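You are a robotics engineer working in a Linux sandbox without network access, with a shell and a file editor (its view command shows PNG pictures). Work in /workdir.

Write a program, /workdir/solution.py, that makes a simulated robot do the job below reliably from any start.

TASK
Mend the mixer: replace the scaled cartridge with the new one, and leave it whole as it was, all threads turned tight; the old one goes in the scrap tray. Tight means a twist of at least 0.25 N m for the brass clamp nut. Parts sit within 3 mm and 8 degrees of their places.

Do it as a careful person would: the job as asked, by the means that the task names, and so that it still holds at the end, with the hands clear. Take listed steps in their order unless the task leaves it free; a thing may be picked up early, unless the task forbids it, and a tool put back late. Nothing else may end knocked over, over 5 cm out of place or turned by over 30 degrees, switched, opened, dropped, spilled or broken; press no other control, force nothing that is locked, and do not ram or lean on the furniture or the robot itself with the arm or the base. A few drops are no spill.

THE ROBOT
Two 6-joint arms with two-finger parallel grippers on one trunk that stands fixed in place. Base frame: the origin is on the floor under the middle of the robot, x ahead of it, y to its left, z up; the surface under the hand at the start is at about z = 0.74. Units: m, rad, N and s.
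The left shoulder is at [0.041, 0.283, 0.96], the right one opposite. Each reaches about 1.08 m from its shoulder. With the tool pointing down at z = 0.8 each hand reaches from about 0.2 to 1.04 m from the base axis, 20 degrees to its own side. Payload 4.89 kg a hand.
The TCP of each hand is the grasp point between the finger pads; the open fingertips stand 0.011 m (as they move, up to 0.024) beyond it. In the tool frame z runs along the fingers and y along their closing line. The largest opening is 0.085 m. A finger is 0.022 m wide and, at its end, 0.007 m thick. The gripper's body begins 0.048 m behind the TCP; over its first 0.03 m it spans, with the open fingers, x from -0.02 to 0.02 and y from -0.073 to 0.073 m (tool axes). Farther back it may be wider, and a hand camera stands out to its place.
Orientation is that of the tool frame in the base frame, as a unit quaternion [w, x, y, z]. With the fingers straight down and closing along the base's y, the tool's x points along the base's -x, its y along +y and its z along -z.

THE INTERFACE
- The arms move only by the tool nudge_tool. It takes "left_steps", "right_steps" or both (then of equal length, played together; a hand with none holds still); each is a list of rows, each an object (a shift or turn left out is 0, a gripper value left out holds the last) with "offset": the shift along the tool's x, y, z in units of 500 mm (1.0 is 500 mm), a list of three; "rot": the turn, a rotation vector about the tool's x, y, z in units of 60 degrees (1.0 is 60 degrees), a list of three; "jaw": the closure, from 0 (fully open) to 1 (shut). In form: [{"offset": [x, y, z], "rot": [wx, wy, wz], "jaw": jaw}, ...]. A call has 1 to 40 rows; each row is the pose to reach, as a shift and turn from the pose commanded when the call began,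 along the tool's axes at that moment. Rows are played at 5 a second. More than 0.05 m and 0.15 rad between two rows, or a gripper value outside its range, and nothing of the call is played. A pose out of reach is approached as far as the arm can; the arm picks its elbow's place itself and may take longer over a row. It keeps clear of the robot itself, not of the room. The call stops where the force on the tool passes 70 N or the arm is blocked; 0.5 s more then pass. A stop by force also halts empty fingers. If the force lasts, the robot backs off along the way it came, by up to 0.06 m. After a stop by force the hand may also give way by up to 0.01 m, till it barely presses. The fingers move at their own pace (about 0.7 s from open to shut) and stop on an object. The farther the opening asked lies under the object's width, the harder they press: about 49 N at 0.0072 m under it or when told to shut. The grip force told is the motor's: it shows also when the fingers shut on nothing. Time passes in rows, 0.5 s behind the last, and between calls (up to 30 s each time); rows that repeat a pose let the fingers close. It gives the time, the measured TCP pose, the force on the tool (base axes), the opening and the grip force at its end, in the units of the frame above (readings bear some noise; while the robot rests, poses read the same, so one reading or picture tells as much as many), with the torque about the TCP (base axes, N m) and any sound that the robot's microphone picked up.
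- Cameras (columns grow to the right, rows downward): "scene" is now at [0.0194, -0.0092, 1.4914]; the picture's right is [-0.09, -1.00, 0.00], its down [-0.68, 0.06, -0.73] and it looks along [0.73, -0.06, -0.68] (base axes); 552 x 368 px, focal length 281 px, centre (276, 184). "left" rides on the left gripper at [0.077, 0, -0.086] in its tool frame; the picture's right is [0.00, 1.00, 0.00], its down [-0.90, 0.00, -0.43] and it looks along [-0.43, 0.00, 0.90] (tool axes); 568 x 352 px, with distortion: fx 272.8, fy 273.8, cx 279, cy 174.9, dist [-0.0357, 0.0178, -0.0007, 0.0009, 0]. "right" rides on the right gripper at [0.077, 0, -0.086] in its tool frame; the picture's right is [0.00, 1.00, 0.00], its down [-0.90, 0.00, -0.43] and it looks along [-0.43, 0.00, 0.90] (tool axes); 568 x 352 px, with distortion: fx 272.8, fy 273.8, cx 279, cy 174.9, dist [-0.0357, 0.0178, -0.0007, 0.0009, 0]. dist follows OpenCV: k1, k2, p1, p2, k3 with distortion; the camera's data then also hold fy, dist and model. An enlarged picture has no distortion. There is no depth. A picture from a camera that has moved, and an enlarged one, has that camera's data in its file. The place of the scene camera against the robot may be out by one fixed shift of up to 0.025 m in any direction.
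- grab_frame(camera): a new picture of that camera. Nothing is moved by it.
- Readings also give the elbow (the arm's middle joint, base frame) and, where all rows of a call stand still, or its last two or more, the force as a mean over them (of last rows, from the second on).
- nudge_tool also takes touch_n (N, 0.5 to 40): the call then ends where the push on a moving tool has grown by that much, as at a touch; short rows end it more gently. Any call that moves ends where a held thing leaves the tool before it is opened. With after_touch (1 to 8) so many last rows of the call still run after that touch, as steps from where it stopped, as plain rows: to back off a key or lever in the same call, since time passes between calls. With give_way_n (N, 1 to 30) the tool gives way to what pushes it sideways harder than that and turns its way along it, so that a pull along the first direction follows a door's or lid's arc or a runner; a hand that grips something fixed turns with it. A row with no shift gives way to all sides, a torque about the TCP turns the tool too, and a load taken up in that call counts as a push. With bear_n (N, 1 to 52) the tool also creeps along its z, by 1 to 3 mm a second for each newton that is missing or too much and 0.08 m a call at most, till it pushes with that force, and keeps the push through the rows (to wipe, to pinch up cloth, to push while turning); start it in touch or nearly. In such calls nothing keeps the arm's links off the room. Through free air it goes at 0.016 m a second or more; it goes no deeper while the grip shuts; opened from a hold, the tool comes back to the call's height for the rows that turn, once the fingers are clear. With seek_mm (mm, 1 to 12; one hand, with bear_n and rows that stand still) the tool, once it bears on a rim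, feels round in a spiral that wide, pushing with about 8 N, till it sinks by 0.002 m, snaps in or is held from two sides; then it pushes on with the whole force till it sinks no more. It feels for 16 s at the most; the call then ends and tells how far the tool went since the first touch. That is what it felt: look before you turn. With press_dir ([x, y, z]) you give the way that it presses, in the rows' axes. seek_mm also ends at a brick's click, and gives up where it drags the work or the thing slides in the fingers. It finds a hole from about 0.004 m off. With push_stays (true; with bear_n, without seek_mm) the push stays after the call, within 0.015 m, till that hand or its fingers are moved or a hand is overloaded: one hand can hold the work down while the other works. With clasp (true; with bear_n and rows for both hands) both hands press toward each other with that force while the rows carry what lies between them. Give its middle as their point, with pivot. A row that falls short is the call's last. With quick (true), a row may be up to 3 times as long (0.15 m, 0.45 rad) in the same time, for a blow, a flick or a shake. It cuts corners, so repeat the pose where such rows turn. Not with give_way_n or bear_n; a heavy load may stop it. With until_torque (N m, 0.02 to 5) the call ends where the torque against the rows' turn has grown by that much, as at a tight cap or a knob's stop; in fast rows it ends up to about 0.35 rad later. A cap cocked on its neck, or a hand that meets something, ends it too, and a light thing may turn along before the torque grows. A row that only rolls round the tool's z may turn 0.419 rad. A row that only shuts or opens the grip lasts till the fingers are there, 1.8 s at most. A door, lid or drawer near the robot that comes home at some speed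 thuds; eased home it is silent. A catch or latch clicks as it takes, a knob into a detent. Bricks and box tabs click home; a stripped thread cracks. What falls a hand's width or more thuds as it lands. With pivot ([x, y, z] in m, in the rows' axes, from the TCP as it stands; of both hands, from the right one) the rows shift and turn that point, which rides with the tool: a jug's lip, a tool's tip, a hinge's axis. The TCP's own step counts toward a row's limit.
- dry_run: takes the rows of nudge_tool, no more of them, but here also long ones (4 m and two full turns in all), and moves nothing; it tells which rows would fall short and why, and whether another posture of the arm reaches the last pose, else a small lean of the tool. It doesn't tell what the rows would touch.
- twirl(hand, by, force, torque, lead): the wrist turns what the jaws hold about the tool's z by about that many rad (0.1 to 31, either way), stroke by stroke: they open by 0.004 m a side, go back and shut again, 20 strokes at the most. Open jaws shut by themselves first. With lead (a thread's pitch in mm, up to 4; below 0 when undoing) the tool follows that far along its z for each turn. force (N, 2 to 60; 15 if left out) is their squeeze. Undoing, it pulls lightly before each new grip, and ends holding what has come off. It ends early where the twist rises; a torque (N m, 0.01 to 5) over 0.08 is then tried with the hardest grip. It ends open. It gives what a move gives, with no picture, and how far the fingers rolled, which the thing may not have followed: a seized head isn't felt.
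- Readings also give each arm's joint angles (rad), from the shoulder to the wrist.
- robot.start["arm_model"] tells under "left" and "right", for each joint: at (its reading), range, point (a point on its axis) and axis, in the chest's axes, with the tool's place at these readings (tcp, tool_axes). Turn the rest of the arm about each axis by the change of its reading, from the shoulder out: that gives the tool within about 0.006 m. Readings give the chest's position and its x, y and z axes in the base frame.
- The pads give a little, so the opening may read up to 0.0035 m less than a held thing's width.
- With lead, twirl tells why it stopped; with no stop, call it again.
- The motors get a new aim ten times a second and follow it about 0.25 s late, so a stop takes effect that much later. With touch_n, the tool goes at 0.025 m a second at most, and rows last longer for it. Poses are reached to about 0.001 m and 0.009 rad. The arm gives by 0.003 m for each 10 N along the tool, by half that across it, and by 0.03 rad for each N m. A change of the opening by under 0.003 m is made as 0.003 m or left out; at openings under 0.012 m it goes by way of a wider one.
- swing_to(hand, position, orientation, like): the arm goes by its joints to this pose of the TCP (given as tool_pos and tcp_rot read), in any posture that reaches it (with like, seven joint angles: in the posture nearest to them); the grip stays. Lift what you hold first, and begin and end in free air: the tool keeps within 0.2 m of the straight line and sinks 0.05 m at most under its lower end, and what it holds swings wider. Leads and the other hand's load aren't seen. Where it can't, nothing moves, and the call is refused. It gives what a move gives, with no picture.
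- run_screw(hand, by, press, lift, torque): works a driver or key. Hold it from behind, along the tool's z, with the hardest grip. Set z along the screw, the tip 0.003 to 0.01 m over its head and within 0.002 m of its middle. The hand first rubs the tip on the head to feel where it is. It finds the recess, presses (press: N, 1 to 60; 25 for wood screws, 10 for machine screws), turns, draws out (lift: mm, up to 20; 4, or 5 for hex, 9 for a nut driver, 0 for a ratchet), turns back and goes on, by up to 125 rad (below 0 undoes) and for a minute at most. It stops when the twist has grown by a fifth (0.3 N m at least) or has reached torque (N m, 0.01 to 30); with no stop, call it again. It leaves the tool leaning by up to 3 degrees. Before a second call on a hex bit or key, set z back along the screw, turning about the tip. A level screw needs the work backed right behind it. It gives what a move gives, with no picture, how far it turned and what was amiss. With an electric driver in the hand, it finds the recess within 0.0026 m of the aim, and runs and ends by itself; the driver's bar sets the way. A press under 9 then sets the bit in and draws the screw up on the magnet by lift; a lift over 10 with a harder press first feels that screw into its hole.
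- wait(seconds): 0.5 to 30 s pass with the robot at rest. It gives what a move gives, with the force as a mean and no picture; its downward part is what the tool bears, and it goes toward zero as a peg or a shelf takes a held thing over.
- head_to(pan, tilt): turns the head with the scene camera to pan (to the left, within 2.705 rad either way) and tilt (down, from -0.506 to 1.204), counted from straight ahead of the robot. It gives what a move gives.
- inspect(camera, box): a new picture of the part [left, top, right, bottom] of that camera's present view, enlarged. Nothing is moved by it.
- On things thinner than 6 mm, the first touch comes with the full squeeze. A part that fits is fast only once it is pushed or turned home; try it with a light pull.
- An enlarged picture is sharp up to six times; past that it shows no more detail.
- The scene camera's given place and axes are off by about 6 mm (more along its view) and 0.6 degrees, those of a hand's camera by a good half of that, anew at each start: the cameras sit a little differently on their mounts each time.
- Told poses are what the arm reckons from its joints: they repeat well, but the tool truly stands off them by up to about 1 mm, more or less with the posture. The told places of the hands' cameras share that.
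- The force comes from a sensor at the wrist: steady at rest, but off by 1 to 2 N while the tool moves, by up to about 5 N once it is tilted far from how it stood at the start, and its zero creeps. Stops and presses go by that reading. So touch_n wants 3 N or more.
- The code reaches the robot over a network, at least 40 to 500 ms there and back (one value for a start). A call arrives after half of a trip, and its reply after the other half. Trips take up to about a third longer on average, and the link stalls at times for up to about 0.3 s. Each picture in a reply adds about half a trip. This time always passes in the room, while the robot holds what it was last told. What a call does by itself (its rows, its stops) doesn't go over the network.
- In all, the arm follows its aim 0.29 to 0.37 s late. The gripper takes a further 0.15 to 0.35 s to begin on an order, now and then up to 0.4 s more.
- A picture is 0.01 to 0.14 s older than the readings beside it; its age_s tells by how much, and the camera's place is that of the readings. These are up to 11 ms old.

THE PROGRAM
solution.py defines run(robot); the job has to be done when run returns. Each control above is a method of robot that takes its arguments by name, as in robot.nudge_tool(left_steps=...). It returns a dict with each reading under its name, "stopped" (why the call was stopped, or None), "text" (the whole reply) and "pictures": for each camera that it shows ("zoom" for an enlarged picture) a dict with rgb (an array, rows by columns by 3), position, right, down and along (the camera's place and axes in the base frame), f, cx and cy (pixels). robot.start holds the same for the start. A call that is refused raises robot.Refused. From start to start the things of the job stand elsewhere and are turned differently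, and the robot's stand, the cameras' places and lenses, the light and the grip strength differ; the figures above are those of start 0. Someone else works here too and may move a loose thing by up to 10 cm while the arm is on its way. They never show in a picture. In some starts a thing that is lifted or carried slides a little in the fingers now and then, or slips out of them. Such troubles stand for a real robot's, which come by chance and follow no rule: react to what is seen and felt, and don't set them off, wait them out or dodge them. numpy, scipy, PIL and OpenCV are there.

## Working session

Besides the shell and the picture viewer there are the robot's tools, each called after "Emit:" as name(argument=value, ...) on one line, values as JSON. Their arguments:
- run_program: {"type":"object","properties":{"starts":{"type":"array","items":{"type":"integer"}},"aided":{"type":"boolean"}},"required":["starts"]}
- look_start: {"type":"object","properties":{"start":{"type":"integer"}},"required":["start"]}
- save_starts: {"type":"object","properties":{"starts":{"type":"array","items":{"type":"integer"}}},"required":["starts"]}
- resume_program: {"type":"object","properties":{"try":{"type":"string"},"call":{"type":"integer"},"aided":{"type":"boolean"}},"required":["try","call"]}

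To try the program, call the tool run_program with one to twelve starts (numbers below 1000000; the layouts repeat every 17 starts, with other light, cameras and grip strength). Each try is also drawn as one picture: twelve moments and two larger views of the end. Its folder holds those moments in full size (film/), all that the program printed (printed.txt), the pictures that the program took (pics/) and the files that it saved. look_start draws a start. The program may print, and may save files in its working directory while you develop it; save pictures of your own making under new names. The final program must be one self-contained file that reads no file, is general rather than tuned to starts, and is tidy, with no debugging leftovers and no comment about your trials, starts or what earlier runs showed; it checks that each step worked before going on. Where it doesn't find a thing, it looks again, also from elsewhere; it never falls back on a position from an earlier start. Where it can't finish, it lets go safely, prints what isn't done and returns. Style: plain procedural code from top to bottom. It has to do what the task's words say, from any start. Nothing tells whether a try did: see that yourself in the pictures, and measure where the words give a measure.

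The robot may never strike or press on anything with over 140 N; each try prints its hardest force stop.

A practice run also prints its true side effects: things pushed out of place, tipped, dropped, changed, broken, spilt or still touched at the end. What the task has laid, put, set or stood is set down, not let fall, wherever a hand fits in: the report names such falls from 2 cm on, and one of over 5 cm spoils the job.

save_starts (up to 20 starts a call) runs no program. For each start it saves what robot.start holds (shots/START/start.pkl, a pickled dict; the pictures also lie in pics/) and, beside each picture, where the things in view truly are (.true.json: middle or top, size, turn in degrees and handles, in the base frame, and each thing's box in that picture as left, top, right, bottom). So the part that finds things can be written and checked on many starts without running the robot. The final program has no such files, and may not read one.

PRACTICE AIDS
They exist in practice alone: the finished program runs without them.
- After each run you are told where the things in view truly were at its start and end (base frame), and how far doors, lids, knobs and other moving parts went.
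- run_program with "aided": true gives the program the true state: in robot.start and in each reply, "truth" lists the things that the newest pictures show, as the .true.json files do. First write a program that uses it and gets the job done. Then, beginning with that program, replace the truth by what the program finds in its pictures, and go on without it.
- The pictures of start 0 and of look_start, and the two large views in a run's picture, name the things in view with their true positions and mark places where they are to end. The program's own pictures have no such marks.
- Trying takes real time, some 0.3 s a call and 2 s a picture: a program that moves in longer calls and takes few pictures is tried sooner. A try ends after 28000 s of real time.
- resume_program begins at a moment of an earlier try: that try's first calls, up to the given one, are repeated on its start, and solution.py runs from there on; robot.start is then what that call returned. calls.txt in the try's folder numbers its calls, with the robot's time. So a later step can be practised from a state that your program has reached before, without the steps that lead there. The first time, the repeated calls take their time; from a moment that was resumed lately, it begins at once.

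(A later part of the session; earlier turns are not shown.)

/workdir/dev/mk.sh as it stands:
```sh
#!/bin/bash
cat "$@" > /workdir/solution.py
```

View /workdir/pics/m.png

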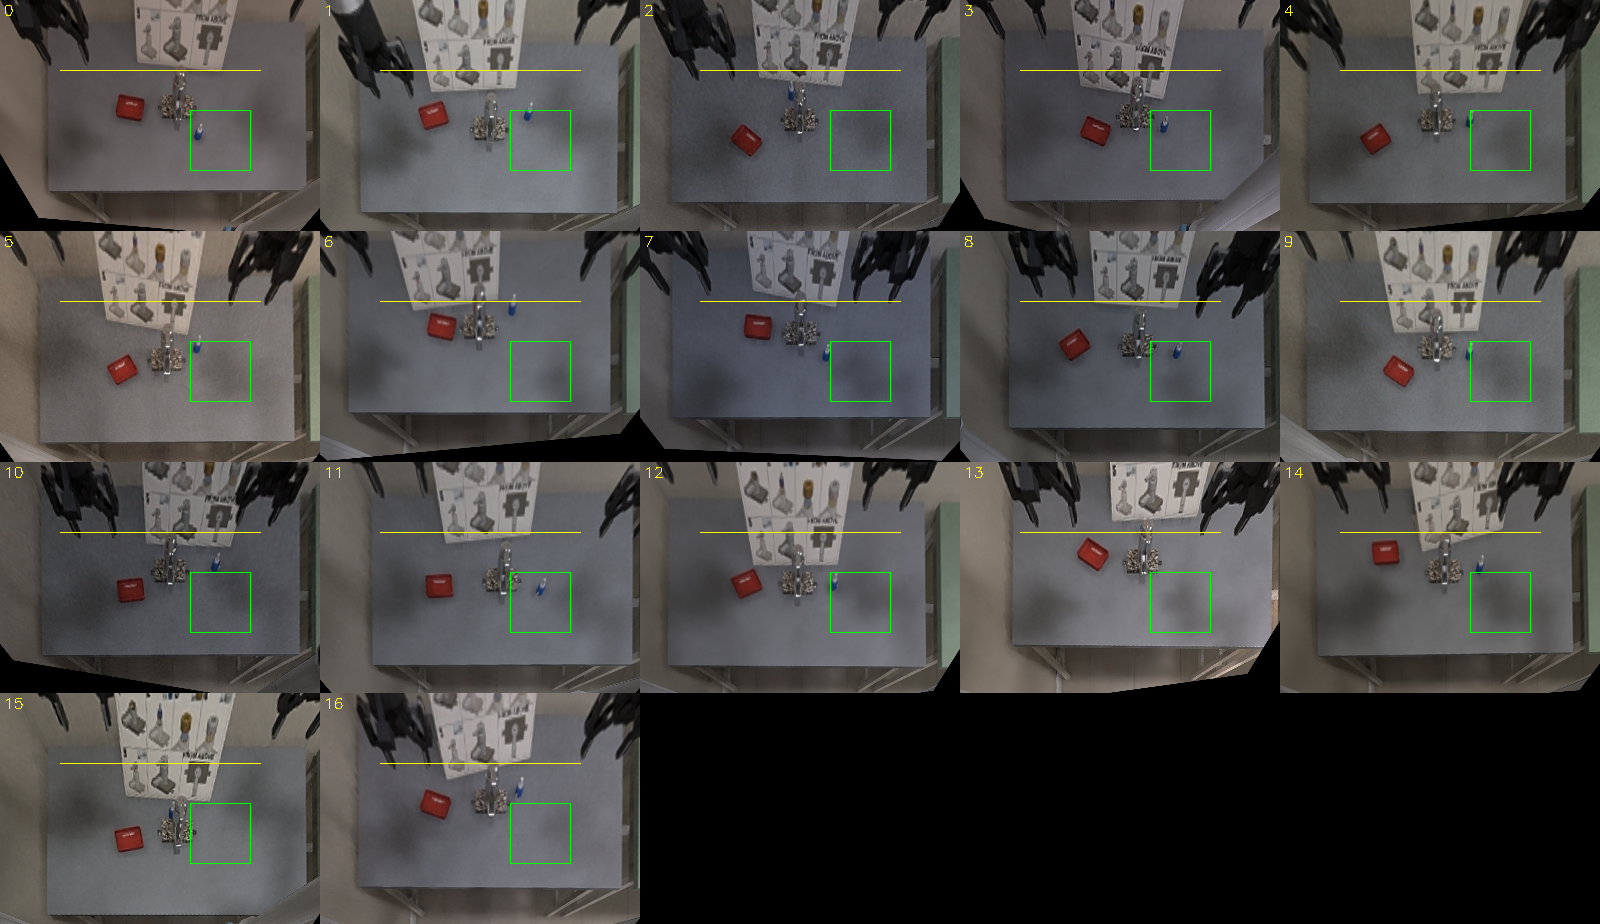

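```bash
cd /workdir/dev; python3 - <<'E'
import pickle
for i in range(0,17,2):
    s=pickle.load(open(f'../shots/{i}/start.pkl','rb'))
    print(i,[(k,p['rgb'].shape[:2],p['f'],p['cx'],p['cy']) for k,p in s['pictures'].items()])
E
cat > t1.py <<'E'
import numpy as np, cv2, pickle
from scipy.spatial.transform import Rotation as Rot
np.set_printoptions(precision=4, suppress=True, linewidth=200)
class S: pass
SH = {"left": np.array([0.06, 0.42, 0.96]), "right": np.array([0.06, -0.42, 0.96])}
UP = np.array([0, 0, 1.0])
def wrap(a): return (a + np.pi) % (2 * np.pi) - np.pi
def tool_rot(yaw, tilt=0.0): return Rot.from_euler("ZY", [yaw, -tilt]).as_matrix() @ np.diag([-1.0, 1, -1])
def pose(h):
    q = S.r[h + "_tcp_rot"]
    return np.array(S.r[h + "_tool_pos"]), Rot.from_quat([*q[1:], q[0]]).as_matrix()
def heading(h, p, R=None):
    w = p - (0.242 * R[:, 2] if R is not None else 0) - SH[h]
    return np.arctan2(w[1], w[0]) + (1 if h == "left" else -1) * np.arcsin(0.1333 / np.hypot(w[0], w[1]))
def spare(h, p, R):
    a = heading(h, p, R); f = np.array([np.cos(a), np.sin(a), 0]); n = np.cross(UP, f)
    k = np.cross(R[:, 2], n); k /= np.linalg.norm(k)
    w = p - 0.242 * R[:, 2] - 0.0997 * k - SH[h]
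    return 0.8169 - np.hypot(w @ f, w[2])
def angles(h):
    p, R = pose(h); a = heading(h, p, R)
    yaw = np.arctan2(-R[0, 1], R[1, 1])
    return a + wrap(yaw - a), np.arctan2(-R[2, 0], -R[2, 2]) * -1 if False else np.arctan2(R[:, 2] @ [np.cos(yaw), np.sin(yaw), 0], -R[2, 2])
def log(h, tag):
    r = S.r; p, R = pose(h); y, t = angles(h)
    print(f"[{r['t']:.1f}] {tag} {h[0]} {p} yaw={np.degrees(y):.1f} tilt={np.degrees(t):.1f} F={r[h+'_contact_force']} Tz={r[h+'_torque'][2]} w={r[h+'_grip_width']} {(r['stopped'] or '')[:120]}")
    for l in r["text"].split("\n"):
        if not l.startswith(("t:", "left_", "right_", "chest", "head pan", "right joints", "left joints", "truth", "stopped")): print("      >", l)
def play(h, rows, tag="", **kw):
    S.r = S.robot.nudge_tool(**{h + "_steps": rows}, **kw); log(h, tag)
    return S.r
def row(d=(0, 0, 0), w=(0, 0, 0), gap=None):
    o = {"offset": [float(v) / 0.5 for v in d], "rot": [float(v) * 3 / np.pi for v in w]}
    if gap is not None: o["jaw"] = float(np.clip(1 - gap / 0.085, 0, 1))
    return o
def go(h, p, yaw=None, tilt=None, gap=None, step=0.035, tag="go", **kw):
    p = np.array(p, float)
    while True:
        p0, R0 = pose(h); y0, t0 = angles(h)
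        if yaw is None: yaw = y0
        if tilt is None: tilt = t0
        a = heading(h, p, tool_rot(yaw, tilt)); y1 = a + wrap(yaw - a)
        n = int(max(1, np.ceil(np.linalg.norm(p - p0) / step), np.ceil((np.hypot(y1 - y0, tilt - t0) + 0.02) / 0.125)))
        m = min(n, 22 if abs(y1 - y0) > 2.5 else 40)
        rows = [row(R0.T @ (p - p0) * k / n, Rot.from_matrix(R0.T @ tool_rot(y0 + (y1 - y0) * k / n, t0 + (tilt - t0) * k / n)).as_rotvec(), gap) for k in range(1, m + 1)]
        r = play(h, rows, tag, **kw)
        if m == n or r["stopped"]: return r
def grip(h, gap): return play(h, [row(gap=gap)], f"grip {gap}")
def shift(h, d, n=1, hold=2, tag="shift", **kw):
    d = pose(h)[1].T @ np.array(d, float)
    return play(h, [row(d * min(k, n) / n) for k in range(1, n + hold + 1)], tag, **kw)
def roll(h, a, lead=0.0, rate=0.4, hold=0, **kw):
    n = int(np.ceil(abs(a) / rate))
    return play(h, [row((0, 0, lead * a / 2 / np.pi * min(k, n) / n), (0, 0, a * min(k, n) / n)) for k in range(1, n + hold + 1)], f"roll {a:.2f}", **kw)
def note(r, tag):
    for o in r.get("truth", []):
        if "centre" in o:
            old = S.T.get(o["name"])
            if old is None or old["centre"] != o["centre"] or old["yaw"] != o["yaw"] or old["tilt"] != o["tilt"]:
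                print("      T", o["name"], o["centre"], o["yaw"], o["tilt"], o["size"] if o["name"] == "leaflet" else "")
            S.T[o["name"]] = o
        elif o["name"] not in S.T or "centre" not in S.T[o["name"]]: S.T[o["name"]] = o
def look(h, P=None, half=0.04, tag=""):
    c = S.start["pictures"][h]; H, W = c["rgb"].shape[:2]
    box = [0, 0, W, H]
    if P is not None:
        p, R = pose(h); p0, R0 = S.pose0[h]
        d = R0 @ R.T @ (np.array(P) - p) + p0 - c["position"]
        z = d @ c["along"]; u = c["cx"] + c["f"] * (d @ c["right"]) / z; v = c["cy"] + c["f"] * (d @ c["down"]) / z
        s = min(half * c["f"] / z, H / 2)
        u = np.clip(u, s * W / H, W - s * W / H); v = np.clip(v, s, H - s)
        box = [int(round(b)) for b in (u - s * W / H, v - s, u + s * W / H, v + s)]
    r = S.robot.inspect(camera=h, box=box); note(r, tag)
    pic = dict(r["pictures"]["zoom"]); pic["png"] = cv2.imencode(".png", pic.pop("rgb"))[1]
    S.data.append(dict(tag=tag, hand=h, pic=pic, truth=r.get("truth"), pose=pose(h), P=P, w=S.r[h + "_grip_width"], t=S.r["t"]))
def axis(name):
    o = S.T[name]; c = np.array(o["centre"]); a = np.radians(o["yaw"] - 90); k = np.array([np.cos(a), np.sin(a), 0])
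    c = c - k * {"tap lever": 0.0325, "new cartridge": 0.0015, "scaled cartridge": 0.0015}.get(name, 0)
    c[2] = o["foot_top_z"][0]
    return c, wrap(a + np.pi)
GRIP = {"tap lever": 0.0235, "dome cover": 0.027, "brass clamp nut": 0.023, "new cartridge": 0.043, "scaled cartridge": 0.044}
def pull(h):
    z0 = pose(h)[0][2]
    for k in range(8):
        shift(h, [0, 0, 0.003], tag="pull")
        if pose(h)[0][2] > z0 + 0.004: return
    raise RuntimeError("pull")
def park(h, name, xy, z, tilt=0, yaw=0):
    go(h, [*xy, z], yaw, tilt); look(h, pose(h)[0], 0.045, "carried " + name)
    go(h, [*xy, 0.74 + GRIP[name] + 0.016], yaw, tilt)
    go(h, [*xy, 0.74 + GRIP[name] - 0.01], step=0.002, touch_n=4)
    grip(h, S.r[h + "_grip_width"] + 0.025)
    go(h, [*xy, 0.84]); look(h, [*xy, 0.77], 0.05, "parked " + name)
    go(h, [*xy, z], gap=0.085)
def fetch(h, name, z):
    c, y = axis(name)
    if name in ("dome cover", "brass clamp nut"): y = 0
    go(h, [*c[:2], z], 0, 0, gap=0.085); look(h, None, tag="wide " + name)
    for k in range(3):
        c, y1 = axis(name)
        go(h, c + UP * (GRIP[name] + 0.05), y if name != "new cartridge" else 0, 0); look(h, c + UP * 0.03, 0.05, "near " + name)
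        look(h, None, tag="nearwide " + name)
        if np.linalg.norm(axis(name)[0] - c) < 0.002: break
    if name == "new cartridge":
        for yy in (-1.6, 1.6, y1):
            go(h, c + UP * (GRIP[name] + 0.05), yy, 0); look(h, c + UP * 0.03, 0.045, "orbit " + name)
        y = y1
    c, y1 = axis(name)
    go(h, c + UP * GRIP[name], y, 0, step=0.02); look(h, c + UP * 0.03, 0.04, "at " + name)
    grip(h, 0); look(h, c + UP * 0.03, 0.04, "held " + name)
    go(h, [*c[:2], z]); look(h, pose(h)[0], 0.045, "lifted " + name)
def press(h, lim):
    for k in range(9):
        r = shift(h, [0, 0, -0.003], tag="push")
        if "snap" in r["text"] or r[h + "_contact_force"][2] > lim: return
def job():
    h = "right"
    note(S.start, "")
    M = axis("dome cover")[0] * [1, 1, 0]; D = M + UP * 0.9
    a = heading(h, M + UP * 0.9)
    f = np.array([np.cos(a), np.sin(a), 0])
    go(h, D - 0.06 * f + UP * 0.11, a, 0.4); look(h, None, tag="over"); look(h, D, 0.04, "cal")
    go(h, D - 0.05 * f + UP * 0.05, a, 0.5); look(h, D, 0.03, "cal")
    for y in (-1.5, 1.5, 0):
        go(h, D + UP * 0.022, y + (a if y else 0), 0); look(h, D, 0.03, "cal")
    go(h, M + UP * 0.8865, 0, 0, step=0.02); grip(h, 0); look(h, D, 0.04, "held tap lever")
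    pull(h); go(h, M + UP * 0.917, 0, 0)
    C = axis("new cartridge")[0] if "new cartridge" in S.T else M + [0.135, 0, 0]
    spots = [np.array([M[0] + dx, y]) for y in (-0.25, -0.38, -0.51) for dx in (0.0, -0.13, -0.26) if np.hypot(M[0] + dx - C[0], y - C[1]) > 0.13 and M[0] + dx > 0.45]
    park(h, "tap lever", spots[2], 0.92)
    go(h, M + UP * 0.915, 0, 0); look(h, M + UP * 0.862, 0.04, "on dome cover")
    go(h, M + UP * 0.847, 0, 0, step=0.02); grip(h, 0); pull(h); go(h, M + UP * 0.918, 0, 0)
    park(h, "dome cover", spots[1], 0.92)
    go(h, M + UP * 0.915, 0, 0); look(h, M + UP * 0.857, 0.04, "on brass clamp nut")
    go(h, M + UP * 0.915, a - 2.1, 0, gap=0.068); go(h, M + UP * 0.848, a - 2.1, 0, step=0.02)
    for k in range(9):
        grip(h, 0); roll(h, -4.2, 0.002, hold=2)
        if k >= 2:
            z0 = pose(h)[0][2]; shift(h, [0, 0, 0.004], tag="try")
            if pose(h)[0][2] > z0 + 0.0025: break
            shift(h, [0, 0, -0.004], hold=0)
        grip(h, 0.066); roll(h, 4.2)
    go(h, M + UP * 0.916, step=0.02)
    park(h, "brass clamp nut", spots[0], 0.92)
    h = "left"; a = heading(h, M + UP * 0.9); t = 0.3; R = tool_rot(a, t)
    G = M + UP * 0.863
    go(h, G - R[:, 2] * 0.07, a, t, gap=0.06); look(h, G, 0.04, "on scaled cartridge")
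    go(h, G, a, t, step=0.02); grip(h, 0); pull(h); go(h, G + UP * 0.04); look(h, pose(h)[0], 0.045, "lifted scaled cartridge")
    o = S.T["scrap tray"]; P = np.array(o.get("centre", o.get("top")))
    go(h, [*P[:2], 0.9], a, t); look(h, None, tag="tray")
    o = S.T["scrap tray"]; P = np.array(o.get("centre", o.get("top")))
    park(h, "scaled cartridge", P[:2], 0.9, t, a)
    go(h, [0.5, 0.3, 1.05], 0, 0)
    h = "right"
    look(h, None, tag="search"); c, y = axis("new cartridge")
    if spare(h, c + UP * 0.1, tool_rot(0)) < 0.005 or np.linalg.norm((c - M)[:2]) < 0.11:
        print("FAR or CLOSE; stop"); return
    fetch(h, "new cartridge", 0.9)
    go(h, M + UP * 0.885, 0, 0); look(h, pose(h)[0] - UP * 0.01, 0.04, "over new cartridge")
    go(h, M + UP * 0.883, 0, 0)
    go(h, M + UP * 0.855, step=0.002, touch_n=4); press(h, 20); grip(h, 0.055)
    go(h, M + UP * 0.915); look(h, M + UP * 0.85, 0.04, "in new cartridge")
    fetch(h, "brass clamp nut", 0.916)
    a = heading(h, M + UP * 0.9)
    go(h, M + UP * 0.916, a + 2.1, 0); look(h, pose(h)[0], 0.04, "over brass clamp nut")
    go(h, M + UP * 0.87, a + 2.1, 0, step=0.01); go(h, M + UP * 0.845, step=0.002, touch_n=4)
    for k in range(9):
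        r = roll(h, 4.2, 0.002, rate=0.2, hold=1, until_torque=0.25)
        if r["stopped"]: break
        grip(h, 0.066); roll(h, -4.2); grip(h, 0)
    for k in range(10):
        if roll(h, 0.04, hold=3)[h + "_torque"][2] > 0.5: break
    grip(h, 0.07); go(h, M + UP * 0.915); go(h, M + UP * 0.915, 0, 0); look(h, M + UP * 0.857, 0.04, "in brass clamp nut")
    fetch(h, "dome cover", 0.918)
    go(h, M + UP * 0.918, 0, 0); look(h, pose(h)[0], 0.04, "over dome cover")
    go(h, M + UP * 0.89, 0, 0, step=0.01); go(h, M + UP * 0.84, step=0.003, touch_n=4); press(h, 25)
    grip(h, 0.08); go(h, M + UP * 0.915); look(h, M + UP * 0.862, 0.04, "in dome cover")
    fetch(h, "tap lever", 0.918)
    go(h, M + UP * 0.918, 0, 0); look(h, pose(h)[0], 0.04, "over tap lever")
    go(h, M + UP * 0.913, 0, 0, step=0.01); go(h, M + UP * 0.875, step=0.003, touch_n=4); press(h, 25)
    grip(h, 0.085); go(h, M + UP * 0.922); look(h, M + UP * 0.9, 0.04, "in tap lever")
    go(h, [0.6, -0.25, 1.0])
def run(robot):
    S.robot = robot; S.r = S.start = robot.start; S.T = {}; S.data = []
    S.pose0 = {h: pose(h) for h in SH}
    try: job()
    except Exception as e:
        import traceback; print(traceback.format_exc())
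    pickle.dump(S.data, open("data.pkl", "wb"))
    print("END")
E
./mk.sh t1.py
```

```text
0 [('scene', (368, 552), 281.2, 276.0, 184.0), ('right', (352, 568), 272.8, 279.0, 174.9), ('left', (352, 568), 272.8, 279.0, 174.9)]
2 [('scene', (368, 552), 213.2, 276.0, 184.0), ('right', (352, 568), 272.8, 279.0, 174.9), ('left', (352, 568), 272.8, 279.0, 174.9)]
4 [('scene', (368, 552), 226.2, 276.0, 184.0), ('right', (352, 568), 272.8, 279.0, 174.9), ('left', (352, 568), 272.8, 279.0, 174.9)]
6 [('scene', (368, 552), 240.1, 276.0, 184.0), ('right', (352, 568), 272.8, 279.0, 174.9), ('left', (352, 568), 272.8, 279.0, 174.9)]
8 [('scene', (368, 552), 217.1, 276.0, 184.0), ('right', (352, 568), 272.8, 279.0, 174.9), ('left', (352, 568), 272.8, 279.0, 174.9)]
10 [('scene', (368, 552), 206.0, 276.0, 184.0), ('right', (352, 568), 272.8, 279.0, 174.9), ('left', (352, 568), 272.8, 279.0, 174.9)]
12 [('scene', (368, 552), 234.4, 276.0, 184.0), ('right', (352, 568), 272.8, 279.0, 174.9), ('left', (352, 568), 272.8, 279.0, 174.9)]
14 [('scene', (368, 552), 231.0, 276.0, 184.0), ('right', (352, 568), 272.8, 279.0, 174.9), ('left', (352, 568), 272.8, 279.0, 174.9)]
16 [('scene', (368, 552), 217.9, 276.0, 184.0), ('right', (352, 568), 272.8, 279.0, 174.9), ('left', (352, 568), 272.8, 279.0, 174.9)]
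```

Emit:
run_program(starts=[1,7], aided=true)

```text
start 1: the program ran to its end; ended at 0 s after 0 calls; force stops 0; side effects: none; picture: runs/014_start1/film.png
truly, at the start (base frame, m): new cartridge middle [0.765, -0.23, 0.773], turned 76.0 degrees; dome cover middle [0.7, -0.04, 0.841], turned -90.0 degrees; tap lever middle [0.668, -0.04, 0.881], turned -90.0 degrees; scrap tray top [0.76, 0.235, 0.744], turned -73.0 degrees; scrap tray middle [0.76, 0.235, 0.751], turned -73.0 degrees
truly, at the end (base frame, m): new cartridge middle [0.765, -0.23, 0.773], turned 76.0 degrees; dome cover middle [0.7, -0.04, 0.841], turned -90.0 degrees; tap lever middle [0.668, -0.04, 0.881], turned -90.0 degrees; scrap tray top [0.76, 0.235, 0.744], turned -73.0 degrees; scrap tray middle [0.76, 0.235, 0.751], turned -73.0 degrees
      T new cartridge [0.765, -0.23, 0.773] 76.0 0 
      T dome cover [0.7, -0.04, 0.841] -90.0 0 
      T tap lever [0.668, -0.04, 0.881] -90.0 0 
Traceback (most recent call last):
  File "solution.py", line 186, in run
    try: job()
         ~~~^^
  File "solution.py", line 118, in job
    note(S.start, "")
    ~~~~^^^^^^^^^^^^^
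  File "solution.py", line 59, in note
    if old is None or old["centre"] != o["centre"] or old["yaw"] != o["yaw"] or old["tilt"] != o["tilt"]:
                      ~~~^^^^^^^^^^
KeyError: 'centre'

END

start 7: the program ran to its end; ended at 3 s after 2 calls; force stops 0; side effects: none; picture: runs/014_start7/film.png
truly, at the start (base frame, m): new cartridge middle [0.735, -0.115, 0.773], turned 91.0 degrees; dome cover middle [0.85, 0.01, 0.841], turned -90.0 degrees; tap lever middle [0.818, 0.01, 0.881], turned -90.0 degrees; scrap tray top [0.877, 0.222, 0.744], turned -97.0 degrees
truly, at the end (base frame, m): new cartridge middle [0.735, -0.115, 0.773], turned 91.0 degrees; dome cover middle [0.85, 0.01, 0.841], turned -90.0 degrees; tap lever middle [0.818, 0.01, 0.881], turned -90.0 degrees; scrap tray top [0.877, 0.222, 0.744], turned -97.0 degrees; scrap tray middle [0.877, 0.222, 0.751], turned -97.0 degrees; leaflet middle [1.121, 0.023, 0.873], turned -102.0 degrees
      T new cartridge [0.735, -0.115, 0.773] 91.0 0 
      T dome cover [0.85, 0.01, 0.841] -90.0 0 
      T tap lever [0.818, 0.01, 0.881] -90.0 0 
[2.6] go r [ 0.7939 -0.0103  1.0101] yaw=20.0 tilt=22.7 F=[0.4, 0.3, 0.2] Tz=0.0 w=0.0851 
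Traceback (most recent call last):
  File "solution.py", line 186, in run
    try: job()
         ~~~^^
  File "solution.py", line 122, in job
    go(h, D - 0.06 * f + UP * 0.11, a, 0.4); look(h, None, tag="over"); look(h, D, 0.04, "cal")
                                             ~~~~^^^^^^^^^^^^^^^^^^^^^
  File "solution.py", line 73, in look
    r = S.robot.inspect(camera=h, box=box); note(r, tag)
                                            ~~~~^^^^^^^^
  File "solution.py", line 59, in note
    if old is None or old["centre"] != o["centre"] or old["yaw"] != o["yaw"] or old["tilt"] != o["tilt"]:
                      ~~~^^^^^^^^^^
KeyError: 'centre'

END
```

```bash
cd /workdir; ls runs/ runs/014*
```

```text
runs/:
002_start0
003_start0
004_start0
005_start0
006_start0
007_start0
008_start0
009_start0
010_start0
011_start0
012_start0
013_start0
014_start1
014_start7

runs/014_start1:
data.pkl
film
film.png
pics
printed.txt
solution.py

runs/014_start7:
calls.txt
data.pkl
film
film.png
pics
printed.txt
solution.py
```

```bash
cd /workdir/dev; sed -i 's/if old is None or old\["centre"\] != /if old is None or old.get("centre") != /' t1.py; ./mk.sh t1.py
```

```text
(no output)
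```

Emit:
run_program(starts=[1,7], aided=true)

```text
start 1: the program ran to its end; ended at 431 s after 244 calls; force stops 0; side effects: none; picture: runs/015_start1/film.png
truly, at the start (base frame, m): new cartridge middle [0.765, -0.23, 0.773], turned 76.0 degrees; dome cover middle [0.7, -0.04, 0.841], turned -90.0 degrees; tap lever middle [0.668, -0.04, 0.881], turned -90.0 degrees; scrap tray top [0.76, 0.235, 0.744], turned -73.0 degrees; scrap tray middle [0.76, 0.235, 0.751], turned -73.0 degrees
truly, at the end (base frame, m): 
ce on the tool changed by as much as was asked; the commanded pose now lies on the
[387.5] push r [ 0.7007 -0.0397  0.8965] yaw=-0.0 tilt=0.6 F=[-1.0, 0.5, 6.5] Tz=0.03 w=0.0584 
[388.9] push r [ 0.7008 -0.0394  0.8964] yaw=0.0 tilt=0.8 F=[-2.0, -0.4, 11.8] Tz=0.04 w=0.0584 
[390.2] push r [ 0.701  -0.0393  0.8961] yaw=0.0 tilt=0.9 F=[-3.6, 0.5, 17.1] Tz=0.04 w=0.0584 
[391.6] push r [ 0.7004 -0.0392  0.8953] yaw=0.0 tilt=1.1 F=[-4.0, 0.1, 21.4] Tz=0.05 w=0.0584 
[393.0] push r [ 0.7007 -0.0383  0.8941] yaw=0.1 tilt=1.0 F=[-5.4, 0.9, 24.5] Tz=0.07 w=0.0584 
[394.4] push r [ 0.7004 -0.0378  0.8911] yaw=0.1 tilt=0.9 F=[-6.0, 2.0, 25.9] Tz=0.06 w=0.0584 
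[396.8] grip 0.08 r [ 0.7009 -0.0376  0.8917] yaw=0.1 tilt=0.9 F=[0.2, 0.3, -0.5] Tz=0.02 w=0.08 
[397.8] go r [ 0.6997 -0.0425  0.9011] yaw=0.1 tilt=0.5 F=[0.9, 0.6, 0.0] Tz=0.01 w=0.08 
[401.0] go r [ 0.5682 -0.3787  0.92  ] yaw=-0.2 tilt=0.0 F=[0.7, 0.7, -0.2] Tz=0.0 w=0.0851 
[402.8] go r [ 0.5708 -0.3806  0.8135] yaw=-0.3 tilt=-0.1 F=[1.0, 0.6, 0.2] Tz=0.02 w=0.0851 
[404.5] go r [ 0.5706 -0.3797  0.7642] yaw=0.3 tilt=-0.1 F=[0.6, 0.4, 0.1] Tz=0.01 w=0.0851 
[407.4] grip 0 r [ 0.5706 -0.3797  0.7644] yaw=0.3 tilt=-0.1 F=[0.8, 0.6, 0.4] Tz=0.02 w=0.0461 
[409.4] go r [ 0.5704 -0.3798  0.9175] yaw=0.3 tilt=-0.1 F=[0.8, 0.6, -1.5] Tz=0.01 w=0.0461 
[413.4] go r [ 0.6997 -0.0411  0.9167] yaw=0.2 tilt=-0.1 F=[0.6, 0.6, -1.4] Tz=0.01 w=0.0461 
[414.6] go r [ 0.7012 -0.0401  0.9131] yaw=-0.3 tilt=-0.0 F=[0.8, 0.8, -0.6] Tz=0.02 w=0.0461 
[416.7] go r [ 0.7002 -0.0401  0.8996] yaw=-0.3 tilt=0.0 F=[0.9, 1.5, 1.1] Tz=0.01 w=0.0461 stopped in row 7 (right hand): the force on the tool changed by as much as was asked; the commanded pose now lies on the
[418.1] push r [ 0.7001 -0.04    0.8994] yaw=-0.3 tilt=0.0 F=[-0.7, 0.7, 6.2] Tz=0.03 w=0.0461 
[419.5] push r [ 0.7002 -0.0398  0.8993] yaw=-0.3 tilt=0.1 F=[-1.0, 0.1, 9.8] Tz=0.01 w=0.0461 
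[420.9] push r [ 0.7005 -0.0397  0.8991] yaw=-0.3 tilt=0.1 F=[-2.0, -0.8, 15.5] Tz=0.02 w=0.0461 
[422.2] push r [ 0.7004 -0.0397  0.8989] yaw=-0.5 tilt=0.3 F=[-1.2, -1.2, 21.4] Tz=0.0 w=0.0461 
[423.6] push r [ 0.7005 -0.0397  0.8987] yaw=-0.5 tilt=0.5 F=[-2.1, -1.8, 27.2] Tz=-0.03 w=0.0461 
[427.0] grip 0.085 r [ 0.7011 -0.0385  0.8988] yaw=-0.5 tilt=0.0 F=[0.9, 0.5, 0.6] Tz=0.03 w=0.0848 
[427.9] go r [ 0.699  -0.0408  0.9071] yaw=-0.5 tilt=0.0 F=[0.9, 0.6, -0.6] Tz=0.0 w=0.0848 
[430.5] go r [ 0.6002 -0.2499  1.0008] yaw=-0.5 tilt=-0.0 F=[0.6, 1.0, 0.1] Tz=-0.01 w=0.0848 
END

start 7: the program ran to its end; ended at 338 s after 222 calls; force stops 0; side effects: none; picture: runs/015_start7/film.png
truly, at the start (base frame, m): new cartridge middle [0.735, -0.115, 0.773], turned 91.0 degrees; dome cover middle [0.85, 0.01, 0.841], turned -90.0 degrees; tap lever middle [0.818, 0.01, 0.881], turned -90.0 degrees; scrap tray top [0.877, 0.222, 0.744], turned -97.0 degrees
truly, at the end (base frame, m): new cartridge middle [0.849, 0.01, 0.851], turned -90.0 degrees; dome cover middle [0.85, 0.01, 0.841], turned -90.0 degrees; tap lever middle [0.818, 0.01, 0.883], turned -90.0 degrees; scaled cartridge middle [0.877, 0.222, 0.777], turned -90.0 degrees; scrap tray top [0.877, 0.222, 0.744], turned -97.0 degrees
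w 17 (right hand): the force on the tool changed by as much as was asked; the commanded pose now lies on th
[301.1] push r [0.8498 0.0102 0.8483] yaw=0.0 tilt=0.1 F=[-0.4, -0.1, 5.2] Tz=0.01 w=0.0582 
[302.3] push r [0.85   0.01   0.8481] yaw=0.0 tilt=0.2 F=[-0.7, -0.2, 10.2] Tz=0.02 w=0.0582 
[303.5] push r [0.8494 0.0099 0.847 ] yaw=0.0 tilt=0.2 F=[-3.3, -0.9, 14.2] Tz=0.01 w=0.0582 
      > heard: snap
[305.4] grip 0.08 r [0.8494 0.01   0.847 ] yaw=0.0 tilt=0.2 F=[-0.4, 0.4, 0.1] Tz=0.01 w=0.08 
[306.4] go r [0.8506 0.0106 0.9067] yaw=0.0 tilt=0.2 F=[-0.2, 0.3, -0.3] Tz=0.0 w=0.08 
      T dome cover [0.85, 0.01, 0.841] -90.0 0 
[309.5] go r [ 0.5912 -0.2519  0.9195] yaw=-0.0 tilt=0.0 F=[-0.4, 0.4, -0.4] Tz=-0.01 w=0.0851 
[311.1] go r [ 0.5909 -0.2513  0.8127] yaw=0.0 tilt=-0.1 F=[0.0, 0.0, -0.4] Tz=0.01 w=0.0851 
[312.5] go r [ 0.5906 -0.2508  0.7639] yaw=-0.0 tilt=0.0 F=[-0.8, 0.5, 0.2] Tz=0.02 w=0.0851 
[314.9] grip 0 r [ 0.5906 -0.2508  0.7642] yaw=-0.0 tilt=0.0 F=[0.0, 0.4, 0.2] Tz=0.02 w=0.0461 
[316.6] go r [ 0.5897 -0.2508  0.9182] yaw=-0.0 tilt=0.0 F=[0.2, 0.3, -1.4] Tz=0.0 w=0.0461 
      T tap lever [0.557, -0.251, 0.913] -90.0 0 
[319.6] go r [0.8492 0.0112 0.9174] yaw=0.0 tilt=0.0 F=[-0.5, 0.4, -1.2] Tz=0.01 w=0.0461 
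      T tap lever [0.817, 0.011, 0.911] -90.0 1 
[320.5] go r [0.8507 0.0098 0.9129] yaw=-0.0 tilt=0.0 F=[0.2, 0.6, -1.3] Tz=0.01 w=0.0461 
[323.2] go r [0.8501 0.0103 0.8883] yaw=-0.0 tilt=0.0 F=[-0.1, 0.3, 0.1] Tz=0.01 w=0.0461 stopped in row 11 (right hand): the force on the tool changed by as much as was asked; the commanded pose now lies on th
[324.5] push r [0.8502 0.0105 0.8881] yaw=-0.0 tilt=0.1 F=[-0.6, 0.4, 4.8] Tz=0.01 w=0.0461 
[325.7] push r [0.8503 0.0102 0.8881] yaw=0.0 tilt=0.1 F=[-0.6, 1.4, 7.5] Tz=0.01 w=0.0461 
[326.9] push r [0.8504 0.0103 0.888 ] yaw=0.0 tilt=0.2 F=[-2.1, -0.4, 13.1] Tz=0.02 w=0.0461 
[328.2] push r [0.8504 0.0104 0.888 ] yaw=0.0 tilt=0.3 F=[-2.5, -0.7, 17.9] Tz=0.01 w=0.0461 
[329.4] push r [0.8504 0.0104 0.8879] yaw=0.0 tilt=0.3 F=[-3.2, -1.0, 22.6] Tz=0.01 w=0.0461 
[330.7] push r [0.8504 0.0104 0.8878] yaw=0.0 tilt=0.5 F=[-3.8, -1.6, 27.3] Tz=0.01 w=0.0461 
[332.9] grip 0.085 r [0.8504 0.0103 0.8881] yaw=0.0 tilt=0.3 F=[-0.1, 0.6, 0.3] Tz=0.01 w=0.0848 
[333.9] go r [0.8503 0.0093 0.9042] yaw=0.0 tilt=0.3 F=[-0.1, 0.5, 0.1] Tz=0.01 w=0.0848 
      T tap lever [0.818, 0.01, 0.883] -90.0 0 
[337.7] go r [ 0.6015 -0.2493  1.0018] yaw=0.0 tilt=0.1 F=[0.0, 0.4, -0.1] Tz=0.01 w=0.0848 
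END
```

```bash
cd /workdir; cat > dev/brief.sh <<'E'
#!/bin/bash
sed -e 's/stopped in row \([0-9]*\) ([a-z]* hand): the /STOP \1 /; s/; the commanded.*//; s/force on the tool changed by as much as was asked/touch/' "$1"
E
chmod +x dev/brief.sh; dev/brief.sh runs/015_start1/printed.txt | grep -v "\] go \|grip 0.066\|roll -4.20\|roll 4.20 .*w=0.06" | cut -c1-140 | sed -n '1,125p'
```

```text
      T new cartridge [0.765, -0.23, 0.773] 76.0 0 
      T dome cover [0.7, -0.04, 0.841] -90.0 0 
      T tap lever [0.668, -0.04, 0.881] -90.0 0 
      T scrap tray [0.76, 0.235, 0.751] -73.0 0 
      T leaflet [0.993, 0.045, 0.873] -87.0 0 [0.42, 0.193, 0.265]
[22.7] grip 0 r [ 0.6995 -0.0402  0.8867] yaw=0.0 tilt=0.0 F=[0.0, 0.4, 0.4] Tz=0.01 w=0.0461 
[24.3] pull r [ 0.6995 -0.0402  0.8867] yaw=0.0 tilt=0.0 F=[0.0, 0.5, -7.8] Tz=0.01 w=0.0461 
[25.7] pull r [ 0.6995 -0.0402  0.8867] yaw=0.0 tilt=0.0 F=[-0.6, 0.5, -17.2] Tz=0.01 w=0.0461 
[27.1] pull r [ 0.7001 -0.0395  0.8998] yaw=0.0 tilt=0.3 F=[-3.8, -0.9, -1.0] Tz=0.01 w=0.0461 
      > heard: pop
      T tap lever [0.537, -0.38, 0.915] -90.0 0 
[37.4] grip 0.0711 r [ 0.5702 -0.3803  0.7636] yaw=0.0 tilt=-0.1 F=[0.3, 0.2, 0.1] Tz=0.03 w=0.0715 
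      T tap lever [0.538, -0.38, 0.759] -90.0 0 
      T brass clamp nut [0.7, -0.04, 0.841] -90.0 0 
      T scaled cartridge [0.699, -0.04, 0.851] -90.0 0 
[47.4] grip 0 r [ 0.7001 -0.0402  0.8469] yaw=-0.0 tilt=-0.1 F=[0.1, 0.1, 0.0] Tz=0.01 w=0.0584 
[48.8] pull r [ 0.7001 -0.0402  0.8469] yaw=-0.0 tilt=-0.1 F=[0.1, 0.2, -8.4] Tz=0.01 w=0.0584 
[50.1] pull r [ 0.7    -0.0402  0.8532] yaw=0.0 tilt=0.0 F=[0.4, -0.1, -0.5] Tz=0.02 w=0.0584 
      > heard: pop
      T dome cover [0.7, -0.38, 0.912] -90.0 0 
[60.4] grip 0.0834 r [ 0.7004 -0.3806  0.7671] yaw=-0.0 tilt=0.2 F=[0.1, 0.5, 0.1] Tz=0.01 w=0.084 
      T dome cover [0.701, -0.38, 0.761] -90.0 0 
[74.1] grip 0 r [ 0.7002 -0.0397  0.8478] yaw=-99.9 tilt=0.0 F=[0.5, -0.3, 1.8] Tz=0.06 w=0.0509 
[84.5] grip 0 r [ 0.7004 -0.0393  0.8496] yaw=-99.8 tilt=-0.2 F=[-0.7, 0.7, 0.0] Tz=-0.03 w=0.0509 
[94.6] grip 0 r [ 0.7001 -0.0396  0.8506] yaw=-99.9 tilt=0.0 F=[0.0, -0.1, -0.2] Tz=0.0 w=0.0499 
[99.4] try r [ 0.7006 -0.0405  0.8518] yaw=141.2 tilt=0.1 F=[0.9, -2.1, -7.8] Tz=-0.02 w=0.0499 
[100.3] shift r [ 0.7006 -0.0405  0.8518] yaw=141.2 tilt=0.1 F=[-0.8, -3.2, 0.3] Tz=-0.01 w=0.0499 
[107.2] grip 0 r [ 0.7003 -0.0395  0.8524] yaw=-99.7 tilt=-0.2 F=[-0.5, -0.3, 0.1] Tz=0.01 w=0.0509 
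[112.0] try r [ 0.7007 -0.0405  0.8534] yaw=141.1 tilt=-0.2 F=[0.4, -2.4, -6.0] Tz=-0.01 w=0.0509 
[112.9] shift r [ 0.7007 -0.0405  0.8534] yaw=141.1 tilt=-0.2 F=[-1.1, -3.0, -0.2] Tz=-0.01 w=0.0509 
[119.6] grip 0 r [ 0.7001 -0.0395  0.8529] yaw=-99.7 tilt=0.2 F=[-0.2, 0.2, 0.1] Tz=0.0 w=0.0504 
[124.4] try r [ 0.7004 -0.0398  0.8581] yaw=140.8 tilt=0.0 F=[-0.1, 0.6, -1.4] Tz=0.01 w=0.0504 
      T brass clamp nut [0.57, -0.25, 0.913] -108.0 0 
[136.9] grip 0.0754 r [ 0.5703 -0.2496  0.7626] yaw=-0.1 tilt=0.0 F=[-0.2, 1.0, 0.5] Tz=0.01 w=0.0755 
      T brass clamp nut [0.571, -0.25, 0.756] -107.0 0 
[147.8] grip 0 l [ 0.7004 -0.0399  0.8626] yaw=-26.3 tilt=17.5 F=[-1.5, 0.3, 1.0] Tz=-0.01 w=0.0344 
[149.2] pull l [ 0.7005 -0.0399  0.8626] yaw=-26.4 tilt=17.3 F=[-2.8, 0.3, -8.2] Tz=0.05 w=0.0344 
[150.6] pull l [ 0.7006 -0.0398  0.8647] yaw=-26.4 tilt=17.1 F=[-3.8, 1.2, -14.9] Tz=0.02 w=0.0344 
[152.0] pull l [ 0.7011 -0.0406  0.8775] yaw=-26.3 tilt=17.6 F=[-1.2, 0.8, -0.5] Tz=0.02 w=0.0344 
      T scaled cartridge [0.697, -0.039, 0.887] -90.0 0 
      T scaled cartridge [0.757, 0.235, 0.888] -90.0 0 
      T scaled cartridge [0.758, 0.235, 0.888] -90.0 1 
[163.6] grip 0.0594 l [0.7601 0.2346 0.7886] yaw=-25.8 tilt=17.3 F=[-1.0, 0.0, 0.7] Tz=0.03 w=0.0592 
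      T scaled cartridge [0.758, 0.234, 0.777] -90.0 0 
[191.5] grip 0 r [ 0.7639 -0.2298  0.7828] yaw=165.9 tilt=-0.0 F=[0.0, 0.5, 0.3] Tz=0.03 w=0.0347 
      T new cartridge [0.765, -0.23, 0.89] 76.0 0 
      T new cartridge [0.699, -0.04, 0.876] -97.0 0 
[204.8] push r [ 0.7004 -0.0398  0.8732] yaw=0.0 tilt=0.0 F=[-0.2, 0.0, 6.3] Tz=0.03 w=0.0347 
[206.2] push r [ 0.7006 -0.0398  0.8731] yaw=0.0 tilt=-0.1 F=[-0.9, -0.7, 11.8] Tz=0.05 w=0.0347 
[207.6] push r [ 0.7015 -0.0401  0.8718] yaw=0.0 tilt=0.1 F=[1.8, -1.3, 14.5] Tz=0.04 w=0.0347 
[209.0] push r [ 0.7026 -0.0402  0.8697] yaw=0.0 tilt=0.2 F=[3.0, -1.3, 17.3] Tz=0.04 w=0.0347 
[210.4] push r [ 0.7036 -0.0405  0.8682] yaw=-0.1 tilt=0.3 F=[6.3, -1.3, 18.3] Tz=0.01 w=0.0347 
[211.8] push r [ 0.704  -0.0401  0.8671] yaw=0.0 tilt=0.3 F=[4.1, -1.4, 23.1] Tz=0.06 w=0.0347 
[214.0] grip 0.055 r [ 0.704  -0.0401  0.8671] yaw=0.0 tilt=0.3 F=[-0.1, 0.6, 0.6] Tz=0.03 w=0.0552 
      T new cartridge [0.705, -0.04, 0.858] -97.0 15 
[223.3] grip 0 r [ 0.5714 -0.2498  0.763 ] yaw=0.0 tilt=0.2 F=[0.0, 0.8, 0.4] Tz=0.02 w=0.0504 
      T brass clamp nut [0.57, -0.251, 0.909] -105.0 0 
      T brass clamp nut [0.701, -0.041, 0.909] 35.0 0 
[238.8] roll 4.20 r [ 0.702  -0.0391  0.8837] yaw=-99.9 tilt=1.0 F=[2.0, 1.1, 3.0] Tz=0.03 w=0.0496 
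[246.4] grip 0 r [ 0.7021 -0.0393  0.8825] yaw=141.1 tilt=-0.2 F=[-0.1, 0.5, 0.5] Tz=0.02 w=0.0509 
[253.2] roll 4.20 r [ 0.7034 -0.0406  0.8874] yaw=-99.8 tilt=1.3 F=[4.5, -3.6, 11.7] Tz=0.09 w=0.0499 
[260.3] grip 0 r [ 0.7019 -0.0396  0.8812] yaw=141.1 tilt=-0.2 F=[-0.2, 0.5, -0.4] Tz=0.03 w=0.0509 
[266.3] roll 4.20 r [ 0.7034 -0.041   0.887 ] yaw=-99.8 tilt=1.3 F=[3.7, -4.6, 14.3] Tz=0.1 w=0.0509 
[273.8] grip 0 r [ 0.7017 -0.0392  0.8794] yaw=141.0 tilt=-0.3 F=[0.0, 0.1, -0.4] Tz=0.01 w=0.0496 
[279.0] roll 4.20 r [ 0.7014 -0.0393  0.8784] yaw=-99.8 tilt=1.1 F=[-0.2, 0.2, -0.6] Tz=0.03 w=0.0496 
[285.6] grip 0 r [ 0.7012 -0.0396  0.8786] yaw=141.1 tilt=-0.3 F=[0.0, 1.1, 0.3] Tz=0.02 w=0.0515 
[290.8] roll 4.20 r [ 0.701  -0.0396  0.8783] yaw=-100.0 tilt=1.0 F=[-1.6, -0.6, 2.8] Tz=0.06 w=0.0512 
[297.6] grip 0 r [ 0.7019 -0.0392  0.8775] yaw=141.0 tilt=-0.2 F=[0.2, 0.0, 0.0] Tz=0.02 w=0.0509 
[302.8] roll 4.20 r [ 0.702  -0.0399  0.8781] yaw=-99.8 tilt=1.2 F=[0.0, -1.7, 5.1] Tz=0.05 w=0.0509 
[309.8] grip 0 r [ 0.7012 -0.039   0.876 ] yaw=141.1 tilt=-0.2 F=[0.1, 0.3, 0.1] Tz=0.01 w=0.0504 
[315.0] roll 4.20 r [ 0.7018 -0.0397  0.8771] yaw=-99.8 tilt=1.3 F=[0.4, -2.5, 4.5] Tz=0.06 w=0.0499 
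[322.1] grip 0 r [ 0.7016 -0.0395  0.8746] yaw=141.2 tilt=-0.3 F=[0.1, 0.2, 0.0] Tz=0.0 w=0.0509 
[327.3] roll 4.20 r [ 0.7021 -0.0397  0.8756] yaw=-100.0 tilt=1.1 F=[-0.3, -2.0, 4.6] Tz=0.06 w=0.0509 
[334.4] grip 0 r [ 0.7014 -0.0393  0.8736] yaw=141.0 tilt=-0.1 F=[0.2, 0.2, 0.3] Tz=0.02 w=0.0509 
[339.6] roll 4.20 r [ 0.7018 -0.0399  0.8748] yaw=-99.9 tilt=1.4 F=[-1.0, -3.3, 6.4] Tz=0.07 w=0.0504 
[346.6] grip 0 r [ 0.7016 -0.0394  0.8718] yaw=140.8 tilt=-0.2 F=[0.4, 0.2, 0.1] Tz=0.0 w=0.0504 
[348.2] roll 0.04 r [ 0.7016 -0.0393  0.8717] yaw=138.9 tilt=-0.2 F=[-0.1, 0.6, -0.2] Tz=0.02 w=0.0504 
[349.8] roll 0.04 r [ 0.7015 -0.0393  0.8716] yaw=136.5 tilt=-0.2 F=[0.0, 0.0, -0.3] Tz=0.02 w=0.0504 
[351.4] roll 0.04 r [ 0.7016 -0.0394  0.8716] yaw=134.1 tilt=-0.3 F=[1.1, 0.0, -0.2] Tz=0.02 w=0.0504 
[352.9] roll 0.04 r [ 0.7015 -0.0396  0.8717] yaw=131.9 tilt=-0.5 F=[0.1, 0.1, 0.4] Tz=0.02 w=0.0504 
[354.5] roll 0.04 r [ 0.7017 -0.0398  0.8717] yaw=129.6 tilt=-0.5 F=[0.2, 0.0, 0.2] Tz=0.02 w=0.0504 
[356.1] roll 0.04 r [ 0.7019 -0.0397  0.8718] yaw=127.5 tilt=-0.6 F=[0.5, -0.1, 0.2] Tz=0.02 w=0.0504 
[357.7] roll 0.04 r [ 0.702  -0.0392  0.8717] yaw=124.8 tilt=-0.5 F=[0.1, 0.7, -0.1] Tz=0.02 w=0.0504 
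[359.3] roll 0.04 r [ 0.7015 -0.0394  0.8717] yaw=122.8 tilt=-0.7 F=[0.7, 1.0, -0.4] Tz=0.03 w=0.0504 
[360.9] roll 0.04 r [ 0.7016 -0.0396  0.8717] yaw=120.5 tilt=-0.7 F=[0.4, 0.5, -0.6] Tz=0.03 w=0.0504 
[362.5] roll 0.04 r [ 0.7019 -0.0399  0.8721] yaw=118.0 tilt=-0.7 F=[0.7, 0.2, 0.3] Tz=0.04 w=0.0504 
[363.9] grip 0.07 r [ 0.7017 -0.0393  0.8719] yaw=118.0 tilt=-0.7 F=[0.3, 0.4, -0.3] Tz=0.01 w=0.0707 
      T new cartridge [0.701, -0.04, 0.862] -119.0 4 
      T brass clamp nut [0.701, -0.04, 0.852] 35.0 4 
[378.4] grip 0 r [ 0.7016 -0.38    0.7667] yaw=-0.1 tilt=0.5 F=[0.5, 0.6, 0.0] Tz=0.02 w=0.0584 
      T dome cover [0.7, -0.38, 0.912] -90.0 0 
      T new cartridge [0.709, -0.03, 0.857] -115.0 35 
      T brass clamp nut [0.708, -0.033, 0.848] 39.0 32 
      T dome cover [0.698, -0.04, 0.911] -90.0 1 
[387.5] push r [ 0.7007 -0.0397  0.8965] yaw=-0.0 tilt=0.6 F=[-1.0, 0.5, 6.5] Tz=0.03 w=0.0584 
[388.9] push r [ 0.7008 -0.0394  0.8964] yaw=0.0 tilt=0.8 F=[-2.0, -0.4, 11.8] Tz=0.04 w=0.0584 
[390.2] push r [ 0.701  -0.0393  0.8961] yaw=0.0 tilt=0.9 F=[-3.6, 0.5, 17.1] Tz=0.04 w=0.0584 
[391.6] push r [ 0.7004 -0.0392  0.8953] yaw=0.0 tilt=1.1 F=[-4.0, 0.1, 21.4] Tz=0.05 w=0.0584 
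[393.0] push r [ 0.7007 -0.0383  0.8941] yaw=0.1 tilt=1.0 F=[-5.4, 0.9, 24.5] Tz=0.07 w=0.0584 
[394.4] push r [ 0.7004 -0.0378  0.8911] yaw=0.1 tilt=0.9 F=[-6.0, 2.0, 25.9] Tz=0.06 w=0.0584 
[396.8] grip 0.08 r [ 0.7009 -0.0376  0.8917] yaw=0.1 tilt=0.9 F=[0.2, 0.3, -0.5] Tz=0.02 w=0.08 
[407.4] grip 0 r [ 0.5706 -0.3797  0.7644] yaw=0.3 tilt=-0.1 F=[0.8, 0.6, 0.4] Tz=0.02 w=0.0461 
[418.1] push r [ 0.7001 -0.04    0.8994] yaw=-0.3 tilt=0.0 F=[-0.7, 0.7, 6.2] Tz=0.03 w=0.0461 
[419.5] push r [ 0.7002 -0.0398  0.8993] yaw=-0.3 tilt=0.1 F=[-1.0, 0.1, 9.8] Tz=0.01 w=0.0461 
[420.9] push r [ 0.7005 -0.0397  0.8991] yaw=-0.3 tilt=0.1 F=[-2.0, -0.8, 15.5] Tz=0.02 w=0.0461 
[422.2] push r [ 0.7004 -0.0397  0.8989] yaw=-0.5 tilt=0.3 F=[-1.2, -1.2, 21.4] Tz=0.0 w=0.0461 
[423.6] push r [ 0.7005 -0.0397  0.8987] yaw=-0.5 tilt=0.5 F=[-2.1, -1.8, 27.2] Tz=-0.03 w=0.0461 
[427.0] grip 0.085 r [ 0.7011 -0.0385  0.8988] yaw=-0.5 tilt=0.0 F=[0.9, 0.5, 0.6] Tz=0.03 w=0.0848 
END
```

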